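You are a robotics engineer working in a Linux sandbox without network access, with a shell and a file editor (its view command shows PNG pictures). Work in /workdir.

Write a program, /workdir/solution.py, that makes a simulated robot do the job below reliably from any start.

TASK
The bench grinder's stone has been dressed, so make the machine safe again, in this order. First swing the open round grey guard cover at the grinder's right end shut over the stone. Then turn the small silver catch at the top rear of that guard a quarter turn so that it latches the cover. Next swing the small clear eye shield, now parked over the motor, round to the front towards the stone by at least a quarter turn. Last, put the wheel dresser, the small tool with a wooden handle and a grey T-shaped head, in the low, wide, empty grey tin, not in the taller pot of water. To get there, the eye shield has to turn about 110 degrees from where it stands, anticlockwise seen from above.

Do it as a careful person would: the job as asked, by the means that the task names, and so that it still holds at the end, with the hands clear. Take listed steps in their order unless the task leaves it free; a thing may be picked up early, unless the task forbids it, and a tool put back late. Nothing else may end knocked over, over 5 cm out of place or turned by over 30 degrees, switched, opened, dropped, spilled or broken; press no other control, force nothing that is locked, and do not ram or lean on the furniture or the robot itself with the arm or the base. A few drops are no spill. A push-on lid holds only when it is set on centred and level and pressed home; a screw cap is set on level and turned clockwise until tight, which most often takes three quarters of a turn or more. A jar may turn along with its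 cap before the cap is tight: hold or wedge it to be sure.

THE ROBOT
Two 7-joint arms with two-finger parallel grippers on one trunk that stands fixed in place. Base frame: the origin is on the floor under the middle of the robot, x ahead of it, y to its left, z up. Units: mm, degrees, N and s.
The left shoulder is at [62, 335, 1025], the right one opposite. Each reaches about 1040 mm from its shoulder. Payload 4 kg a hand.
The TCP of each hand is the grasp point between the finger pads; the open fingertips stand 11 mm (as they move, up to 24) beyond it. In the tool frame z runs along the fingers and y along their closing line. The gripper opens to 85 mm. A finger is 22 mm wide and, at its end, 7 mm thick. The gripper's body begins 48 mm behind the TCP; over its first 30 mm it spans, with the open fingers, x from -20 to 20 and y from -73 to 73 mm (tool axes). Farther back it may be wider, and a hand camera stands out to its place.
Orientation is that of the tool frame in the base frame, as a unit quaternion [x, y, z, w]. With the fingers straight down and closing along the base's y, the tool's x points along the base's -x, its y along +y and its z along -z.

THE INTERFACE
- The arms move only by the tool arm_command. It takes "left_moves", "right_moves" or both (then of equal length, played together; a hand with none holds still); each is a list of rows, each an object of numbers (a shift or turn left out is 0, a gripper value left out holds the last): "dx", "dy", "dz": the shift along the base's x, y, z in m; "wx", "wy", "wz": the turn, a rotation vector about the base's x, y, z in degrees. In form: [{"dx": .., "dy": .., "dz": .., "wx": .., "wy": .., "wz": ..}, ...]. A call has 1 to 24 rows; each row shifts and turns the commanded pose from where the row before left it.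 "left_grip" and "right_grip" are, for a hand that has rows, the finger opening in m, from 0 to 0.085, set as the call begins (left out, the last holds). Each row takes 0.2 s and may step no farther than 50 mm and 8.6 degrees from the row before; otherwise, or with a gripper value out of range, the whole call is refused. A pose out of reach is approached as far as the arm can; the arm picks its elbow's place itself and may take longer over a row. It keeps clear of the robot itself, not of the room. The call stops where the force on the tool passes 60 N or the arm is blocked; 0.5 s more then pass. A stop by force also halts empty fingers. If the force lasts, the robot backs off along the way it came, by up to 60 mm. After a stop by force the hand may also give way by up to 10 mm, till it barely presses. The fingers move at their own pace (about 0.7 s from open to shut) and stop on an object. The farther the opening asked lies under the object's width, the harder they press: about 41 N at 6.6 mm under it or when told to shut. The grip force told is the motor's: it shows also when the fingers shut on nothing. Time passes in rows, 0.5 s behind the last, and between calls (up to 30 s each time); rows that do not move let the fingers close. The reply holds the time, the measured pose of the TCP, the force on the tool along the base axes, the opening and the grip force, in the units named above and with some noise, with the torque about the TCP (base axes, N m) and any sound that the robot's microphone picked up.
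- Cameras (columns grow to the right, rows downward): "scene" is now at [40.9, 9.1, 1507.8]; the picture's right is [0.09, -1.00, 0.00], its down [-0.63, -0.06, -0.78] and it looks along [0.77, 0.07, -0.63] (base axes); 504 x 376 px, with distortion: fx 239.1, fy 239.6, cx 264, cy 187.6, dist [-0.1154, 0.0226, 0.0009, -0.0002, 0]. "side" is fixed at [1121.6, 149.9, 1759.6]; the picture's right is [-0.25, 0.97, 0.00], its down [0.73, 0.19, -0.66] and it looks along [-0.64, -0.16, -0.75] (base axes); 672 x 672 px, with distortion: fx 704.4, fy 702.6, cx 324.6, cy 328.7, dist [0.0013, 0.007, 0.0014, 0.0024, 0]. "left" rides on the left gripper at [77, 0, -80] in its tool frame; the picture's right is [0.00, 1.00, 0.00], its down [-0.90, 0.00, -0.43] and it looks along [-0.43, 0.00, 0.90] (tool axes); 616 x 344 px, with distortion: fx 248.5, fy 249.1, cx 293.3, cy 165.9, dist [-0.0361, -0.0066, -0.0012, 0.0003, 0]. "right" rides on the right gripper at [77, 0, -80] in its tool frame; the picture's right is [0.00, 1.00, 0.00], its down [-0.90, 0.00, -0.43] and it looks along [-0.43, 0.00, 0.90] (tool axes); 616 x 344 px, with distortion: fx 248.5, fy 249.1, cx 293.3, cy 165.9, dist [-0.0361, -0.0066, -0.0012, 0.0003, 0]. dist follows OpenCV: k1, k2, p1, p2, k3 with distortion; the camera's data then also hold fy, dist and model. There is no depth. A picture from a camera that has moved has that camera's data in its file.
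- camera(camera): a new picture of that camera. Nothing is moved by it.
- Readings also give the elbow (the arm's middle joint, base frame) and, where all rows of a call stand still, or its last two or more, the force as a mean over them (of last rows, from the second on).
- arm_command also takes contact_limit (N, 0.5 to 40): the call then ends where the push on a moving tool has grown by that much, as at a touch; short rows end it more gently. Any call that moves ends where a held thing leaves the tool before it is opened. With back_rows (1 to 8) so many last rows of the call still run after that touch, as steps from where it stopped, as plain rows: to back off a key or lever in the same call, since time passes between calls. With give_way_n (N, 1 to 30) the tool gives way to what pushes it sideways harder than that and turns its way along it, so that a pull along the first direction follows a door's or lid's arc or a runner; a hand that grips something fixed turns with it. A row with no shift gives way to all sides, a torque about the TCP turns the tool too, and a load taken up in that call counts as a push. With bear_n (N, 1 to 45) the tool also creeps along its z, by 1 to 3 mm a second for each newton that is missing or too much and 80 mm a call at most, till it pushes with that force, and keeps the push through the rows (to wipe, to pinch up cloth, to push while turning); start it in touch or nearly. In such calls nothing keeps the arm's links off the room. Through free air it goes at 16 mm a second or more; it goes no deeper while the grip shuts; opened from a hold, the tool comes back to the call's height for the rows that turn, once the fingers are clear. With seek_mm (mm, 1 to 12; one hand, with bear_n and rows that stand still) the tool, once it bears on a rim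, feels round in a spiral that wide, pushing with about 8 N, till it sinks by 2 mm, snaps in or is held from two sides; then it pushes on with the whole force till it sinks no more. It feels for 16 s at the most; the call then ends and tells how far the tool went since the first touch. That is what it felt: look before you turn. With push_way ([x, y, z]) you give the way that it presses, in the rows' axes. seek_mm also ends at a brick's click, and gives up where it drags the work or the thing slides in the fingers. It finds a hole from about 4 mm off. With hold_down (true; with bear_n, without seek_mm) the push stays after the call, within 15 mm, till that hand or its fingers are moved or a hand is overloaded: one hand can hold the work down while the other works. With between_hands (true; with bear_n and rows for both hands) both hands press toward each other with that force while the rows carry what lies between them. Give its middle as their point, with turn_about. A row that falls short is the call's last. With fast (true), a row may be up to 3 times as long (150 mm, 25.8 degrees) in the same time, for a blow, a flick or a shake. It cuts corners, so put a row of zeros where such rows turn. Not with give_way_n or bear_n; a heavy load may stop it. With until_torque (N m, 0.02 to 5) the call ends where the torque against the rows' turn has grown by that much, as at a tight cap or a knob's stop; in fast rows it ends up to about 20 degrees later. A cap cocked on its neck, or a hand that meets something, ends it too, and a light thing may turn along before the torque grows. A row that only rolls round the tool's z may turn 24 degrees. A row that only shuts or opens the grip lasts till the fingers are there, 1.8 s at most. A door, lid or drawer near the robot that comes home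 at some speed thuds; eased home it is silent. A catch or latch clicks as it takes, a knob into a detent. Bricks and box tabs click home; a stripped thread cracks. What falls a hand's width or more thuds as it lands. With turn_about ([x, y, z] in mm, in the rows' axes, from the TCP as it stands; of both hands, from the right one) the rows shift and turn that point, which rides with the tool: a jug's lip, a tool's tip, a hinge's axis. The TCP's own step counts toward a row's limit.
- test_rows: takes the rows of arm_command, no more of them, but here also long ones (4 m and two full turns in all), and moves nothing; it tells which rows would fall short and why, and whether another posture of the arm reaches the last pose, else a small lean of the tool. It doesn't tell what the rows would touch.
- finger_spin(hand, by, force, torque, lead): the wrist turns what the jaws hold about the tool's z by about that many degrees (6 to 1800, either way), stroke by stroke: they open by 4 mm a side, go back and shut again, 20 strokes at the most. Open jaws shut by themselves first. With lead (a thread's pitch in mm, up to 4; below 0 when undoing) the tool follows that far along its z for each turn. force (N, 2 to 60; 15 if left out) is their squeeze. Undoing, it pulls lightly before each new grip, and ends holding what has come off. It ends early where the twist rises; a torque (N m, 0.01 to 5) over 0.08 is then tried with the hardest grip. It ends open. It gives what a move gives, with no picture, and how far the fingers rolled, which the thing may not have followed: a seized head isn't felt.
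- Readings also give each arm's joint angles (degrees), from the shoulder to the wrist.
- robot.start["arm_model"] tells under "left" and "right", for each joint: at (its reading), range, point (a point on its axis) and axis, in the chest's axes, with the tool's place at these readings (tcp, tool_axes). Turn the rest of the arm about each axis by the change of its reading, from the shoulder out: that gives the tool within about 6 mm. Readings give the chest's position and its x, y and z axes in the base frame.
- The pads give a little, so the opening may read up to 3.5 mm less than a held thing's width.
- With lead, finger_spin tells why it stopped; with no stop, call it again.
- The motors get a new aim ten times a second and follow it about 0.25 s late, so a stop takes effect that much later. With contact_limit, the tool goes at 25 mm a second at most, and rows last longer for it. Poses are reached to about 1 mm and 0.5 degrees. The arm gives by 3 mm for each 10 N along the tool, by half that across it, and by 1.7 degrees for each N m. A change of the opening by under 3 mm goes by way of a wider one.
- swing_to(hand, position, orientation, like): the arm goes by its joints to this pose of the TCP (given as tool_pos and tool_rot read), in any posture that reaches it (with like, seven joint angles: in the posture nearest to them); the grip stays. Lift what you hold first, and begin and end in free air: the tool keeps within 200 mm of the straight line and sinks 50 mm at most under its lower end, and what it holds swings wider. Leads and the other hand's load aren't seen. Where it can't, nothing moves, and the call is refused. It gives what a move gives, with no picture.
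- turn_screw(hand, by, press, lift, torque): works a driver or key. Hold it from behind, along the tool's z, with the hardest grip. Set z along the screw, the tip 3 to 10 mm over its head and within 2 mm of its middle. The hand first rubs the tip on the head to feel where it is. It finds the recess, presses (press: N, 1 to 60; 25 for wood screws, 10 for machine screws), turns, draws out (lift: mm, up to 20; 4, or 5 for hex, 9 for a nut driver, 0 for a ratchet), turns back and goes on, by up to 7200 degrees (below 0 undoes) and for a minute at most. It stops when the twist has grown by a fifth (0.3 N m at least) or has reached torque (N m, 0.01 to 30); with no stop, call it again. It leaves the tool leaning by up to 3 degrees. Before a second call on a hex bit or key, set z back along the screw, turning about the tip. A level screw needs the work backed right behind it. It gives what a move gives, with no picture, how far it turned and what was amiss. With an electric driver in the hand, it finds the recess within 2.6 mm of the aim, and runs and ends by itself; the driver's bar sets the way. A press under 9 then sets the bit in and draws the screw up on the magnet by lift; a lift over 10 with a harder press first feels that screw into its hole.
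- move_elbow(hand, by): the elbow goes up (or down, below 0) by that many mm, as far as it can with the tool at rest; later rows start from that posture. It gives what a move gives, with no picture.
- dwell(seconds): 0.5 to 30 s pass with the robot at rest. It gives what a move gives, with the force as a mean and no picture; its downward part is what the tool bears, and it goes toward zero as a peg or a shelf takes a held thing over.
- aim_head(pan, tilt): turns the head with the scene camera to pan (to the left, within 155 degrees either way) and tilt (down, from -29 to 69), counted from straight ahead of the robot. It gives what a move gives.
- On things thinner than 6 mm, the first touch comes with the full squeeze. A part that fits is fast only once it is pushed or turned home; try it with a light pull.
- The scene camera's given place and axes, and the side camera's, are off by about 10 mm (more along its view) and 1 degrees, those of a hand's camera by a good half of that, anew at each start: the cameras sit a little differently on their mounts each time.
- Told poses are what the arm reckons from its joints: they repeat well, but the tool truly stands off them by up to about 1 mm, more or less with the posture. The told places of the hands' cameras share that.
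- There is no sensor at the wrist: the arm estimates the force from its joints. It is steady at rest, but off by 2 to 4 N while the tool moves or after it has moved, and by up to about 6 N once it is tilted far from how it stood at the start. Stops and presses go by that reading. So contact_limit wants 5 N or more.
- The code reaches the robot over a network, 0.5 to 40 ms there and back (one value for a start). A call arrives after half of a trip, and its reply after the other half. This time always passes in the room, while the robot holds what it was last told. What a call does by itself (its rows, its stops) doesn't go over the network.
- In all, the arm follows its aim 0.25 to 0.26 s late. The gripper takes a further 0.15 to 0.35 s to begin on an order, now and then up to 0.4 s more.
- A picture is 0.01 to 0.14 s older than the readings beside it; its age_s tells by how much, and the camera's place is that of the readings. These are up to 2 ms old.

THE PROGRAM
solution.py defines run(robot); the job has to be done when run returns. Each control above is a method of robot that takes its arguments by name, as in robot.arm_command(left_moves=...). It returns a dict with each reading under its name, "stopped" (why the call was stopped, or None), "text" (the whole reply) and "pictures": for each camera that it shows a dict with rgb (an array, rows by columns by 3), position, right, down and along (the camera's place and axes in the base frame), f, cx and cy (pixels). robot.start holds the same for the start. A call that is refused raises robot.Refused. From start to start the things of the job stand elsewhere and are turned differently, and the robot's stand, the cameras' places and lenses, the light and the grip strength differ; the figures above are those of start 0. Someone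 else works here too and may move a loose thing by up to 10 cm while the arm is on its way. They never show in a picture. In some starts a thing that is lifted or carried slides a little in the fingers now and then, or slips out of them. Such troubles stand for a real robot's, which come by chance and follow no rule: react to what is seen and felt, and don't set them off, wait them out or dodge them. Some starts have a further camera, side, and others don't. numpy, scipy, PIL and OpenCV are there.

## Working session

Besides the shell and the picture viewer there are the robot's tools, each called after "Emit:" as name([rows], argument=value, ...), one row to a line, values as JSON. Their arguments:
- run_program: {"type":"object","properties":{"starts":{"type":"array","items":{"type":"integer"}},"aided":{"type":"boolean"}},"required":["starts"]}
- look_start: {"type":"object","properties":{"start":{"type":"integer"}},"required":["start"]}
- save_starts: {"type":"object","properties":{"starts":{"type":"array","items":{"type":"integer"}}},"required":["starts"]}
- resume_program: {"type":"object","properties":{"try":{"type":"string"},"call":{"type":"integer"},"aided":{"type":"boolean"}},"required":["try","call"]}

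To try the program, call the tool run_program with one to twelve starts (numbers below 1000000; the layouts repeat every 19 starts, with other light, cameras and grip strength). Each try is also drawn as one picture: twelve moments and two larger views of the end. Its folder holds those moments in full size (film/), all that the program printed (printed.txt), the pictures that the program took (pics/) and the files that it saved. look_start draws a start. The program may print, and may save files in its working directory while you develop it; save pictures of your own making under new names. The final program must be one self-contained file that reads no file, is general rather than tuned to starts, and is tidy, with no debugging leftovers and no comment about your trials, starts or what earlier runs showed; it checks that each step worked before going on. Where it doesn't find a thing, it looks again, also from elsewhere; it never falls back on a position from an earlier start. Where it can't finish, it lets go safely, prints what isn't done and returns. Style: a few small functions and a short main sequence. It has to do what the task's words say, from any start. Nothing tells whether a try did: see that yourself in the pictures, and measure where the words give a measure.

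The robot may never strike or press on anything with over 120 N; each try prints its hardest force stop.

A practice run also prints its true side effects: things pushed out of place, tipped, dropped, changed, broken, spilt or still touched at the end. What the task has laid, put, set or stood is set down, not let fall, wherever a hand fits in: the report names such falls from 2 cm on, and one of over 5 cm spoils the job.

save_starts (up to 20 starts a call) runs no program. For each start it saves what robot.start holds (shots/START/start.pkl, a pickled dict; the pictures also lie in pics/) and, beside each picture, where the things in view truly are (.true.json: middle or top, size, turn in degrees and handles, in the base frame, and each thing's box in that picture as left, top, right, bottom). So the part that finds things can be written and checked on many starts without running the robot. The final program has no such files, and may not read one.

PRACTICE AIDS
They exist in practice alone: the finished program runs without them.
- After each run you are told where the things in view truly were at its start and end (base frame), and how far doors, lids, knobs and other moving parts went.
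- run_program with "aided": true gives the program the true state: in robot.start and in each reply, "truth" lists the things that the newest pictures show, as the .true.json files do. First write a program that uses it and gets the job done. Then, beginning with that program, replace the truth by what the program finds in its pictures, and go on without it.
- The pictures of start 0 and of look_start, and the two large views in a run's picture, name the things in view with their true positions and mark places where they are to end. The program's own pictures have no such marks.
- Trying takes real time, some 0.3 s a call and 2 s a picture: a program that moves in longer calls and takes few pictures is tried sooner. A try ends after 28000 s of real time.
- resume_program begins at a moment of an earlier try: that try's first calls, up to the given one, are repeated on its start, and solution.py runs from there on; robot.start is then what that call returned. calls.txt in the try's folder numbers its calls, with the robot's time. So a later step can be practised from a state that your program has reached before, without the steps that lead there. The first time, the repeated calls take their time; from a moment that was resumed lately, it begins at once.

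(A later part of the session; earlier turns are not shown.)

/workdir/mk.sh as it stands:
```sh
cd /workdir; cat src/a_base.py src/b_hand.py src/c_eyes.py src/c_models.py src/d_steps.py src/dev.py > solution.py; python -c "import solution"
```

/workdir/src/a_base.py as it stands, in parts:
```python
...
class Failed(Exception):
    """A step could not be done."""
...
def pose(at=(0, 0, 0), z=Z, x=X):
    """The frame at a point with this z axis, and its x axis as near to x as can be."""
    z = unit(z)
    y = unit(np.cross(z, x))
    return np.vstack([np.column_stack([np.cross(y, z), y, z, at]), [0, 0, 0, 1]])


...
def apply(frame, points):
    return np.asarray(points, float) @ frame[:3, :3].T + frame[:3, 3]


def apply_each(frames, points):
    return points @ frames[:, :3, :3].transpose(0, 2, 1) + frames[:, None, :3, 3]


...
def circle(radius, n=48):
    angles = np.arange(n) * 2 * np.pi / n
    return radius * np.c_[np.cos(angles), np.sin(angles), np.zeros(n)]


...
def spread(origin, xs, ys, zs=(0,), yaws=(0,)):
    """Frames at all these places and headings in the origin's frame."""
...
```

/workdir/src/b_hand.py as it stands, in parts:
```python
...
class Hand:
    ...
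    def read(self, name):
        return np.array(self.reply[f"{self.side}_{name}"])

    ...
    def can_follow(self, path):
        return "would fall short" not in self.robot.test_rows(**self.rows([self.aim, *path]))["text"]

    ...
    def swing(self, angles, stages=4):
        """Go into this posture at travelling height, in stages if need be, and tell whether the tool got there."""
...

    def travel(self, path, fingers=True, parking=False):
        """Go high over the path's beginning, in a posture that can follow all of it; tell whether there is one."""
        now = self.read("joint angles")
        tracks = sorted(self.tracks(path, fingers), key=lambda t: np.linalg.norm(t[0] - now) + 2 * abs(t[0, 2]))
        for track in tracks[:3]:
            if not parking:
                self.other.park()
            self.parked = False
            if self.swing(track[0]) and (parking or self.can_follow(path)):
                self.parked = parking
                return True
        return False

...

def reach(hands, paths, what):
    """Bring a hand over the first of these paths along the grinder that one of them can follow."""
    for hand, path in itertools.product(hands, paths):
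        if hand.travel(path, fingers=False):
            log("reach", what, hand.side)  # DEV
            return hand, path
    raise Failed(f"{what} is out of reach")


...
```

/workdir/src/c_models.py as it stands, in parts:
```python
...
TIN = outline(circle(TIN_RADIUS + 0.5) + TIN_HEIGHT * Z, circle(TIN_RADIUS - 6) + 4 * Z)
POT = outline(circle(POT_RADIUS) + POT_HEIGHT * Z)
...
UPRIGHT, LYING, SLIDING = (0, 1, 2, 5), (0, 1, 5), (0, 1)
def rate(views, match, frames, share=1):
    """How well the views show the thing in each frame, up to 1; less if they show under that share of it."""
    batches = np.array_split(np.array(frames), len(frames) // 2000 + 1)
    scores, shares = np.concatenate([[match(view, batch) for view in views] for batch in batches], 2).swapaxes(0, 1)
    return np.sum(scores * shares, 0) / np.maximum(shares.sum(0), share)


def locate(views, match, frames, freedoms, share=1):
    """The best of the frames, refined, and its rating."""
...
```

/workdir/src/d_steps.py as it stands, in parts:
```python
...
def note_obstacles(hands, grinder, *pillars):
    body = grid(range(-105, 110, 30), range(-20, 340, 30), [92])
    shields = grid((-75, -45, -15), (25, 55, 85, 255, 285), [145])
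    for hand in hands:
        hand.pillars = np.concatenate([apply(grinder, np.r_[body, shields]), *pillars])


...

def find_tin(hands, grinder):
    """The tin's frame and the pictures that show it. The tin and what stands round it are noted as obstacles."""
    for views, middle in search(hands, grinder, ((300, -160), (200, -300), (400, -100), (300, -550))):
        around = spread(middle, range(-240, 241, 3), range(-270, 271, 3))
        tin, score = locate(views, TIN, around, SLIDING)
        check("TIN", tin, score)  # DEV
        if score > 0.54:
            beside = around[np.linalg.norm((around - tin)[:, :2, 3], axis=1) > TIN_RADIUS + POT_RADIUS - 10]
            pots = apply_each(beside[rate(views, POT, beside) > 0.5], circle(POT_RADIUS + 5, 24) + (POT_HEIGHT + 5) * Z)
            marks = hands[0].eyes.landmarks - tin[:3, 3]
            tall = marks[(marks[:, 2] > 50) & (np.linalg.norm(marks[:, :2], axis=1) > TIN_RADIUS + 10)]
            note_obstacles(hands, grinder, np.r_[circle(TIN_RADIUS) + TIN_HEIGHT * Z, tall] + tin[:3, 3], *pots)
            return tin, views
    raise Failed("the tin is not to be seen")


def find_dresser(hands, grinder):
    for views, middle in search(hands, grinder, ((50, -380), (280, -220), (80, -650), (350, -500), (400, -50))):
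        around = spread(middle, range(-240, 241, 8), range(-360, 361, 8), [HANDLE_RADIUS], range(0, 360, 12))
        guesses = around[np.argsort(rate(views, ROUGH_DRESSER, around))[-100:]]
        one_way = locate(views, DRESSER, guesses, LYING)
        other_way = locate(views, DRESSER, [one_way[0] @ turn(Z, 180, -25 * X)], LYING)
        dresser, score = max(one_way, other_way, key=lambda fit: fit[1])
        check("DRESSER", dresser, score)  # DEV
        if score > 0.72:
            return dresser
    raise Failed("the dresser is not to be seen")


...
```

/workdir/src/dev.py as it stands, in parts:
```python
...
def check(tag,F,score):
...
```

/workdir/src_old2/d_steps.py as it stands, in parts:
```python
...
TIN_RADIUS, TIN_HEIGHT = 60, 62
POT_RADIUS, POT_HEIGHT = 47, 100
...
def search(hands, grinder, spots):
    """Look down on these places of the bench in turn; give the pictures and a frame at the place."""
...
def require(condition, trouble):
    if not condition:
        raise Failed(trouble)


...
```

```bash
    return sorted(((cost + 3 * (tool[2, 2] - tool[2, 0]), tool) for cost, tool in tools if hand.arm.spans(tool, 10)),
                  key=lambda option: option[0])


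def ways_to_take(hands, dresser, rests):
    """The hands and grasps that can pick the dresser up and lay it in one of the rests, the best first."""
    options = [(cost + more + 0.5 * hand.parked, hand, k, grasp, release)
               for hand in hands for k, (cost, grasp) in enumerate(grasps()) if hand.arm.spans(dresser @ grasp)
               for more, release in releases(hand, grasp, rests)]
    usable = {}
    for _, hand, k, grasp, release in sorted(options, key=lambda option: option[0]):
        if (hand, k) not in usable:
            usable[hand, k] = hand.has_room(hand.arm.descent(dresser @ grasp, 100))
        if usable[hand, k] and hand.has_room(hand.arm.descent(release, 110, 65)):
            usable[hand, k] = False
            log("WAY", hand.side, "%.1f" % _, "z", grasp[:3, 2] * 100, "flip", grasp[0, 0] > 0)  # DEV
            yield hand, grasp


def holds(hand):
    return 10 < hand.read("gripper_width") < 24 and hand.read("grasp_force") > 5


def close_in(hand, dresser, grasp):
    """Lower the open fingers round the handle, making sure twice on the way that it is still there."""
    hand.grip(85)
    view = hand.look(hand.arm.descent(dresser @ grasp, 100)[0])
    seen, score = locate([view], DRESSER, [dresser], LYING, share=0.6)
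    check("HOVER", seen, score)  # DEV
    require(score > 0.6 and close(seen, dresser, 15, 8), "the dresser is not where it was seen")
    tool = seen @ grasp
    hand.grip(40)
    again, score = locate([hand.look(pose(25 * Z) @ tool)], DRESSER, [seen], LYING, share=0.4)
    check("LOW", again, score)  # DEV
    require(score > 0.55 and close(again, seen, 8, 8), "the dresser is not where it was seen")
    if hand.feel(tool, contact_limit=7):
        require(hand.tool[2, 3] < tool[2, 3] + 6, "something lies under the fingers")
        hand.move(pose(3 * Z) @ hand.tool)


def lift(hand, grasp):
    """Grip the handle and lift it; give the grasp as it has turned out."""
    hand.grip(0)
    if not holds(hand):
        hand.grip(40)
    view = hand.look(pose(25 * Z) @ hand.aim, hand.arm.descent(hand.aim, 100)[0])
    require(holds(hand), "the dresser has not come up with the fingers")
    held, score = locate([view], DRESSER, [hand.tool @ np.linalg.inv(grasp)], SLIDING, share=0.3)
    check("HELD", held, score)  # DEV
    along = (np.linalg.inv(held) @ hand.tool)[0, 3] - grasp[0, 3]
    return pose(along * X) @ grasp if score > 0.5 else grasp


def bring(hand, path, clearing):
    """Take the dresser to the path's beginning, low and over free bench if possible; tell whether there is a way."""
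    over = path[0]
    way = hand.arm.overhead(hand.aim, over[2, 3]), pose((clearing - over[:3, 3]) * [1, 1, 0]) @ over
    if hand.can_go_on([*way, *path]):
        log("BRING low")  # DEV
        hand.move(way[0])
        hand.move(way[1], over)
    elif hand.travel(path):
        log("BRING high")  # DEV
        hand.move(over)
    else:
        return False
    return True


def lay_down(hand, grasp, rests, clearing, tin=None):
    """Lower the dresser into the best rest till it touches, and let go; with a tin, only if that is seen round it."""
    paths = (hand.arm.descent(release, 110, 65) for _, release in releases(hand, grasp, rests))
    path = next((path for path in paths if hand.has_room(path) and bring(hand, path, clearing)), None)
    require(path, "the place for the dresser is out of reach")
    over, near, release = path
    if not hand.feel(near, mm=15) and holds(hand):
        hand.feel(release, pose(-6 * Z) @ release, mm=4, contact_limit=7)
    require(holds(hand), "the dresser has slipped out of the fingers")
    require(hand.tool[2, 3] < release[2, 3] + 20, "the dresser has come down on something else")
    if tin is not None:
        nearby = spread(tin, range(-12, 13, 2), range(-12, 13, 2))
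        _, score = locate([hand.look()], TIN, nearby, SLIDING, share=0.2)
        check("RIM", _, score)  # DEV
        require(score > 0.42, "the tin is not where it was seen")
    hand.grip(36)
    hand.move(hand.aim @ pose(-22 * Z), over, mm=20)


def carry(hands, dresser, rests, clearing, tin=None):
    """Move the dresser to one of the rests, or else put it back; tell whether a hand can do that at all."""
    for hand, grasp in ways_to_take(hands, dresser, rests):
        if hand.travel(hand.arm.descent(dresser @ grasp, 100)):
            close_in(hand, dresser, grasp)
            try:
                grasp = lift(hand, grasp)
                lay_down(hand, grasp, rests, clearing, tin)
            finally:
                if holds(hand):
                    lay_down(hand, grasp, [(0, dresser)], clearing)
            return True
    return False


def stow_dresser(hands, grinder):
    """Lay the dresser in the tin, by way of the bench if the hand that reaches it does not reach the tin."""
    tin, views = find_tin(hands, grinder)
    if lies_in(tin, views):
        return
    dresser, clearing = find_dresser(hands, grinder), apply(grinder, CLEARING)
    if not carry(hands, dresser, tin_rests(tin), clearing, tin):
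        halfway = bench_rests(clearing, nearest(hands, tin[:3, 3]))
        require(carry(hands, dresser, halfway, clearing), "the dresser is out of reach")
        require(carry(hands, find_dresser(hands, grinder), tin_rests(tin), clearing, tin), "the tin is out of reach")
    require(lies_in(tin, look_down(hands, tin[:3, 3])), "the dresser is not seen in the tin")


# ---------------------------------------------------------------- The job

STEPS = (("shut the guard cover", shut_cover, 3),
         ("latch the catch", latch_catch, 3),
         ("swing the eye shield", swing_shield, 3),
         ("put the dresser in the tin", stow_dresser, 10))


def persist(step, attempts, *arguments):
    for _ in range(attempts - 1):
        with contextlib.suppress(Failed):
            return step(*arguments)
    return step(*arguments)


def withdraw(hand):
    """Set down whatever the hand still holds, and lift the hand clear."""
    with contextlib.suppress(Failed, hand.robot.Refused):
        if holds(hand):
            hand.feel(pose(-400 * Z) @ hand.aim, contact_limit=7)
            hand.grip(40)
        hand.rise()


def run(robot):
    begin(robot)  # DEV
    eyes = Eyes(robot)
    hands = [Hand(robot, side, eyes) for side in SIDES]
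    hands[1].other, hands[0].other = hands
    left_to_do = [name for name, _, _ in STEPS]
    try:
        grinder = persist(find_grinder, 2, hands)
        note_obstacles(hands, grinder)
        for name, step, attempts in STEPS:
            persist(step, attempts, hands, grinder)
            left_to_do.remove(name)
    except (Failed, robot.Refused) as trouble:
        print(f"Stopped: {trouble}. Not done: {', '.join(left_to_do)}.")
    for hand in hands:
        withdraw(hand)
    finish()  # DEV
E
python - <<'E'
s=open('/workdir/src/dev.py').read()
s=s.replace("if t['name'] in('wheel dresser','drain tin')])\n","if t['name'] in('wheel dresser','drain tin')])\n    return r\n")
open('/workdir/src/dev.py','w').write(s)
E
cat > mkfinal.sh <<'E'
cd /workdir; cat src/a_base.py src/b_hand.py src/c_eyes.py src/c_models.py src/d_steps.py | grep -v '# DEV$' > solution.py; python -c "import solution"; wc -l solution.py; awk 'length>120{print FILENAME": "FNR": "length}' solution.py
E
sh mkfinal.sh; python -m pyflakes solution.py 2>&1 | head; sh mk.sh
```

```text
874 solution.py
python3.13: No module named pyflakes
```

```bash
cd /workdir && python - <<'E'
p='/workdir/src/b_hand.py'; s=open(p).read()
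a=s.index("    def travel("); b=s.index("def reach(")
s=s[:a]+'''    def travel(self, path, fingers=True):
        """Go high over the path's beginning, in a posture that can follow all of it; tell whether there is one."""
        now = self.read("joint angles")
        tracks = sorted(self.tracks(path, fingers), key=lambda t: np.linalg.norm(t[0] - now) + 2 * abs(t[0, 2]))
        for track in tracks[:3]:
            self.other.park()
            self.parked = False
            if self.swing(track[0]) and self.can_follow(path):
                return True
        return False

    def park(self):
        out = np.sign(self.arm.shoulder[1])
        aside = pose((*(self.arm.shoulder[:2] + (250, 280 * out)), self.height), -Z, (1, out, 0))
        self.parked = self.parked or any(self.swing(track[0]) for track in self.arm.tracks([aside]))
        require(self.parked, f"the {self.side} arm cannot get out of the way")


'''+s[b:]
open(p,'w').write(s)
p='/workdir/src/d_steps.py'; s=open(p).read()
a=s.index("def find_tin("); b=s.index("def find_dresser(")
s=s[:a]+'''def pillars_round(tin, views, places, landmarks):
    """Obstacles: the tin's rim, the rims of pots beside it, and the landmarks near it that stand high."""
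    beside = places[np.linalg.norm((places - tin)[:, :2, 3], axis=1) > TIN_RADIUS + POT_RADIUS - 10]
    pots = apply_each(beside[rate(views, POT, beside) > 0.5], circle(POT_RADIUS + 5, 24) + (POT_HEIGHT + 5) * Z)
    away = np.linalg.norm(landmarks[:, :2] - tin[:2, 3], axis=1)
    high = landmarks[(landmarks[:, 2] > tin[2, 3] + 50) & (away > TIN_RADIUS + 10) & (away < 550)]
    return apply(tin, circle(TIN_RADIUS) + TIN_HEIGHT * Z), *pots, high


def find_tin(hands, grinder):
    """The tin's frame and the pictures that show it. What stands round it is noted."""
    for views, middle in search(hands, grinder, ((300, -160), (200, -300), (400, -100), (300, -550))):
        around = spread(middle, range(-240, 241, 3), range(-270, 271, 3))
        tin, score = locate(views, TIN, around, SLIDING)
        check("TIN", tin, score)  # DEV
        if score > 0.54:
            note_obstacles(hands, grinder, *pillars_round(tin, views, around, hands[0].eyes.landmarks))
            return tin, views
    raise Failed("the tin is not to be seen")


'''+s[b:]
open(p,'w').write(s)
E
sh mk.sh
```

```text
(no output)
```

Emit:
run_program(starts=[15], aided=true)

```text
start 15: the program ran to its end; ended at 152 s after 99 calls; force stops 0; side effects: none; picture: runs/012_start15/film.png
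truly, at the start (base frame, mm): stone cover middle [560.0, -18.0, 975.0], turned to 85.0 degrees (shut 0.0, open 85.0); stone cover catch middle [533.0, 64.0, 1054.0], turned to 90.0 degrees (shut 0.0, open 90.0); eye shield middle [463.0, 164.0, 1087.0], turned to 0.0 degrees (shut 0.0, open 125.0); wheel dresser middle [559.0, -356.0, 869.0], turned -173.0 degrees; drain tin middle [788.0, -40.0, 891.0], turned 104.0 degrees; tool rest middle [379.0, 111.0, 966.0], slid to 0.0 (shut 0.0, open 16.0); grinding wheel middle [469.0, 97.0, 975.0], turned to 0.0 degrees (shut 0.0, open 360.0); grinder switch middle [406.0, 222.0, 897.0], turned to -13.0 degrees (shut -13.0, open 13.0); wire wheel middle [469.0, 344.0, 975.0], turned to 0.0 degrees (shut 0.0, open 360.0); wire wheel cover catch middle [524.0, 383.0, 1052.0], turned to 0.0 degrees (shut 0.0, open 90.0); plaited rope middle [621.0, 158.0, 971.0]; wire wheel cover middle [478.0, 380.0, 978.0], turned to 0.0 degrees (shut 0.0, open 85.0); plaited rope middle [626.0, 204.0, 982.0]; plaited rope middle [650.0, 185.0, 986.0]; left bit case catch middle [694.0, 172.0, 983.0], turned to -0.0 degrees (shut 0.0, open 70.0); upturned wooden box middle [659.0, 179.0, 910.0], turned -90.0 degrees
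truly, at the end (base frame, mm): stone cover middle [475.0, 67.0, 975.0], turned to -0.0 degrees (shut 0.0, open 85.0); stone cover catch middle [524.0, 64.0, 1052.0], turned to -0.0 degrees (shut 0.0, open 90.0); eye shield middle [425.0, 130.0, 1087.0], turned to 110.1 degrees (shut 0.0, open 125.0); wheel dresser middle [802.0, -29.0, 908.0], turned -150.0 degrees; drain tin middle [789.0, -39.0, 891.0], turned 104.0 degrees; quench pot middle [735.0, -180.0, 910.0], turned -90.0 degrees; right bit case catch middle [701.0, 120.0, 983.0], turned to -0.0 degrees (shut 0.0, open 70.0); plaited rope middle [732.0, 84.0, 949.0]; bit case lid middle [731.0, 163.0, 991.0], turned to -0.0 degrees (shut 0.0, open 110.0); wire wheel cover catch middle [524.0, 383.0, 1052.0], turned to 0.0 degrees (shut 0.0, open 90.0); pliers handle middle [725.0, 179.0, 1004.0], turned to 0.0 degrees (shut 0.0, open 30.0); pair of pliers middle [741.0, 185.0, 1006.0], turned -68.0 degrees; sanding sleeve middle [863.0, 114.0, 971.0], turned -70.0 degrees; left bit case catch middle [694.0, 172.0, 983.0], turned to -0.0 degrees (shut 0.0, open 70.0); jack pump lever middle [928.0, -141.0, 919.0], turned to -0.0 degrees (shut -8.0, open 40.0); bit case middle [729.0, 163.0, 973.0], turned -82.0 degrees
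truly, parts that move: stone cover turns from 0 (shut) to 85 (open) degrees: 85 at the start, -0 to 85 on the way, -0 at the end; stone cover catch turns from 0 (shut) to 90 (open) degrees: 90 at the start, -0 to 90 on the way, -0 at the end; eye shield turns from 0 (shut) to 125 (open) degrees: 0 at the start, 0 to 110.1 on the way, 110.1 at the end; tool rest slides from 0 (shut) to 16 (open) mm: 0 at the start, 0 to 0 on the way, 0 at the end; grinding wheel turns from 0 (shut) to 360 (open) degrees: 0 at the start, 0 to 0 on the way, 0 at the end; grinder switch turns from -13 (shut) to 13 (open) degrees: -13 at the start, -13 to -13 on the way, -13 at the end; wire wheel turns from 0 (shut) to 360 (open) degrees: 0 at the start, 0 to 0 on the way, 0 at the end; wire wheel cover catch turns from 0 (shut) to 90 (open) degrees: 0 at the start, 0 to 0 on the way, 0 at the end
retries: []
```

```bash
cd /workdir && sed -n '/^COVER/,/^reach the eye/p;/^HELD/,$p' runs/012_start15/log.txt | sed 's/  */ /g' | cut -c1-170
```

```text
COVER gap 0.6 True
 r move 49.4 [-32.2 -65.5 76.6] err 0.4 0.3 F [-1.4, 1.8, -1.7] w 0.0 33.6 q [ 6 21 -5 112 -72 62 125] [-0.0, 90.0, 0.0]
 r move 51.0 [-57.8 -88.2 234.4] err 0.2 0.1 F [-4.1, 1.0, -1.5] w 0.0 33.9 q [ -1 6 -5 111 -78 74 128] [-0.0, 90.0, 0.0]
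 refused 4 [ -1.2 5.9 -4.7 111.4 -78.2 74. 128.2] [ 2.6 32.2 0. 102.5 -97.8 95.1 21.8]
 r swing [ 0 12 -4 109 -83 79 102] 53.1 [-38.7 -79.1 238.5] err 0.6 0.2 F [-2.8, 2.5, -1.5] w 0.0 33.9 q [ -1 13 -5 109 -83 79 102] [-0.0, 90.0, 0.0]
 r swing [ 1 19 -2 107 -88 85 75] 55.1 [-16.9 -74.5 241.3] err 0.5 0.3 F [-3.8, 3.2, -0.9] w 0.0 33.9 q [ 0 19 -3 107 -88 84 75] [-0.0, 90.0, 0.0]
 r swing [ 2 26 -1 105 -93 90 48] 57.2 [ 8.2 -72.3 240. ] err 0.5 0.2 F [-2.8, 1.6, -1.6] w 0.0 33.7 q [ 1 26 -3 105 -92 89 48] [-0.0, 90.0, 0.0]
 r swing [ 3 32 0 103 -98 95 22] 59.2 [ 34.2 -73.8 233.9] err 0.9 0.3 F [-3.4, 2.5, -0.7] w 0.0 33.4 q [ 1 32 -2 102 -97 94 22] [-0.0, 90.0, 0.0]
reach the catch right
 r grip 60.4 [ 34. -74.1 234.7] F [-3.1, 2.6, -1.7] w 19.9 0.1 q [ 1 32 -3 103 -97 94 22] [-0.0, 90.0, 0.0]
 r move 61.9 [ 57.6 -57. 82.6] err 0.2 0.2 F [-3.8, 3.5, -2.4] w 19.9 0.0 q [ 5 45 1 102 -94 88 22] [-0.0, 90.0, 0.0]
 r move 63.4 [ 56.8 -31.7 82.5] err 0.9 0.2 F [-2.9, 3.1, -0.1] w 19.9 0.1 q [ 7 45 0 102 -96 86 22] [-0.0, 90.0, 0.0]
 r grip 64.7 [ 57.3 -31.6 83. ] F [-2.5, 3.4, 0.5] w 2.8 40.8 q [ 7 45 0 102 -96 86 22] [-0.0, 90.0, 0.0]
 r move 68.4 [ 58.2 -31.6 83.4] err 0.9 1.6 F [0.2, 3.4, 0.6] w 3.1 40.7 q [ 4 45 -5 102 -95 82 -68] [-0.0, -0.0, 0.0]
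CATCH 3.1 90.5
 r grip 69.6 [ 57.5 -31.5 82.7] F [-3.5, 3.6, -1.3] w 19.9 0.0 q [ 4 45 -5 102 -95 82 -69] [-0.0, -0.0, 0.0]
 r move 70.3 [ 57. -61.7 82.9] err 0.6 0.9 F [-3.9, 4.5, -1.1] w 19.9 0.1 q [ 1 45 -4 103 -92 85 -69] [-0.0, -0.0, 0.0]
 r move 71.9 [ 33.3 -80.2 234.7] err 1.0 1.1 F [-2.9, 3.1, -2.8] w 19.9 0.0 q [ -4 32 -8 103 -96 91 -69] [-0.0, -0.0, 0.0]
 r swing [ 61 32 0 43 27 85 -60] 78.7 [ 15.2 80.1 234.7] err 0.6 0.2 F [-1.8, 1.8, 0.3] w 19.9 0.1 q [ 62 32 3 43 26 84 -59] [-0.0, -0.0, 0.0]
reach the eye shield right
HELD 0.71 at [ 558.1 -354.1 968.8] -173.5 err [-0.2 -0.8 -0.2 -0.2 0.1 0.5]
BRING low
 r move 127.5 [ 101.2 -424.5 61.7] err 0.5 0.5 F [-0.3, 1.9, 0.0] w 17.1 45.0 q [ 2 24 7 78 -3 73 12] [-0.0, -0.0, 110.1]
 r move 131.1 [333.5 -99.5 61.4] err 1.1 0.1 F [-1.3, 1.2, -1.0] w 17.1 45.2 q [20 52 -1 34 -4 64 10] [-0.0, -0.0, 110.1]
 r move 132.5 [333. -99.9 16. ] err 0.7 0.2 F [-0.9, 0.9, -0.8] w 17.1 44.6 q [20 52 -2 42 -4 55 11] [-0.0, -0.0, 110.1]
 r move 136.9 [333.5 -99.8 -47.1] err 7.5 0.5 F [-1.5, 1.9, 0.2] w 17.1 44.5 q [19 54 -2 51 -4 45 12] stopped in row 19 (right hand): the force on the tool changed by as 
 look right None [([803.0, -29.0, 908.0], -150.0, 31), ([789.0, -39.0, 891.0], 104.0, 0)]
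RIM 0.69 at [789.3 -37.4 859.8] -0.2 err [0.3 1.6]
 r grip 138.3 [ 332.6 -100. -47. ] F [-1.7, 2.6, -0.5] w 36.4 0.1 q [19 54 -2 50 -4 46 12] [-0.0, -0.0, 110.1]
 r move 140.2 [ 331.8 -100.9 60.4] err 1.5 0.6 F [-1.3, 1.8, -0.2] w 36.4 0.0 q [19 52 -2 34 -4 64 11] [-0.0, -0.0, 110.1]
 r move 141.8 [ 311.8 -108. 234. ] err 1.2 0.8 F [-1.3, -0.1, 0.1] w 36.4 0.0 q [19 40 -3 33 -4 65 10] [-0.0, -0.0, 110.1]
 r swing [29 28 0 52 11 63 -7] 143.6 [ 219.8 -109.3 234.5] err 0.6 0.3 F [-1.3, 1.4, 0.9] w 36.4 0.0 q [29 28 0 52 11 63 -6] [-0.0, -0.0, 110.1]
down right 60 0
 r grip 145.1 [ 220. -109.2 234.5] F [-0.2, 1.9, 0.2] w 85.1 0.1 q [29 28 0 52 11 64 -7] [-0.0, -0.0, 110.1]
 r move 146.0 [ 230.7 -104.8 185.4] err 0.5 0.3 F [-1.3, 1.6, -1.4] w 85.1 0.0 q [29 32 0 52 10 63 -7] [-0.0, -0.0, 110.1]
 look right None [([802.0, -29.0, 908.0], -150.0, 31), ([789.0, -39.0, 891.0], 104.0, 0)]
 r move 147.7 [ 258.2 -171.4 186. ] err 1.4 0.1 F [-1.7, 0.9, -0.3] w 85.1 0.1 q [11 33 -8 51 -6 63 5] [-0.0, -0.0, 110.1]
 look right None [([802.0, -29.0, 908.0], -150.0, 31), ([789.0, -39.0, 891.0], 104.0, 0)]
learn 13 5495 [ 0.1 1.1 -0.8 0. 0.4 -0.2]
INSIDE 0.83
 r move 152.1 [ 247.8 -176.6 234.3] err 0.2 0.1 F [-1.6, 1.6, -0.8] w 85.1 0.0 q [10 29 -8 51 -6 63 6] [-0.0, -0.0, 110.1]
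```

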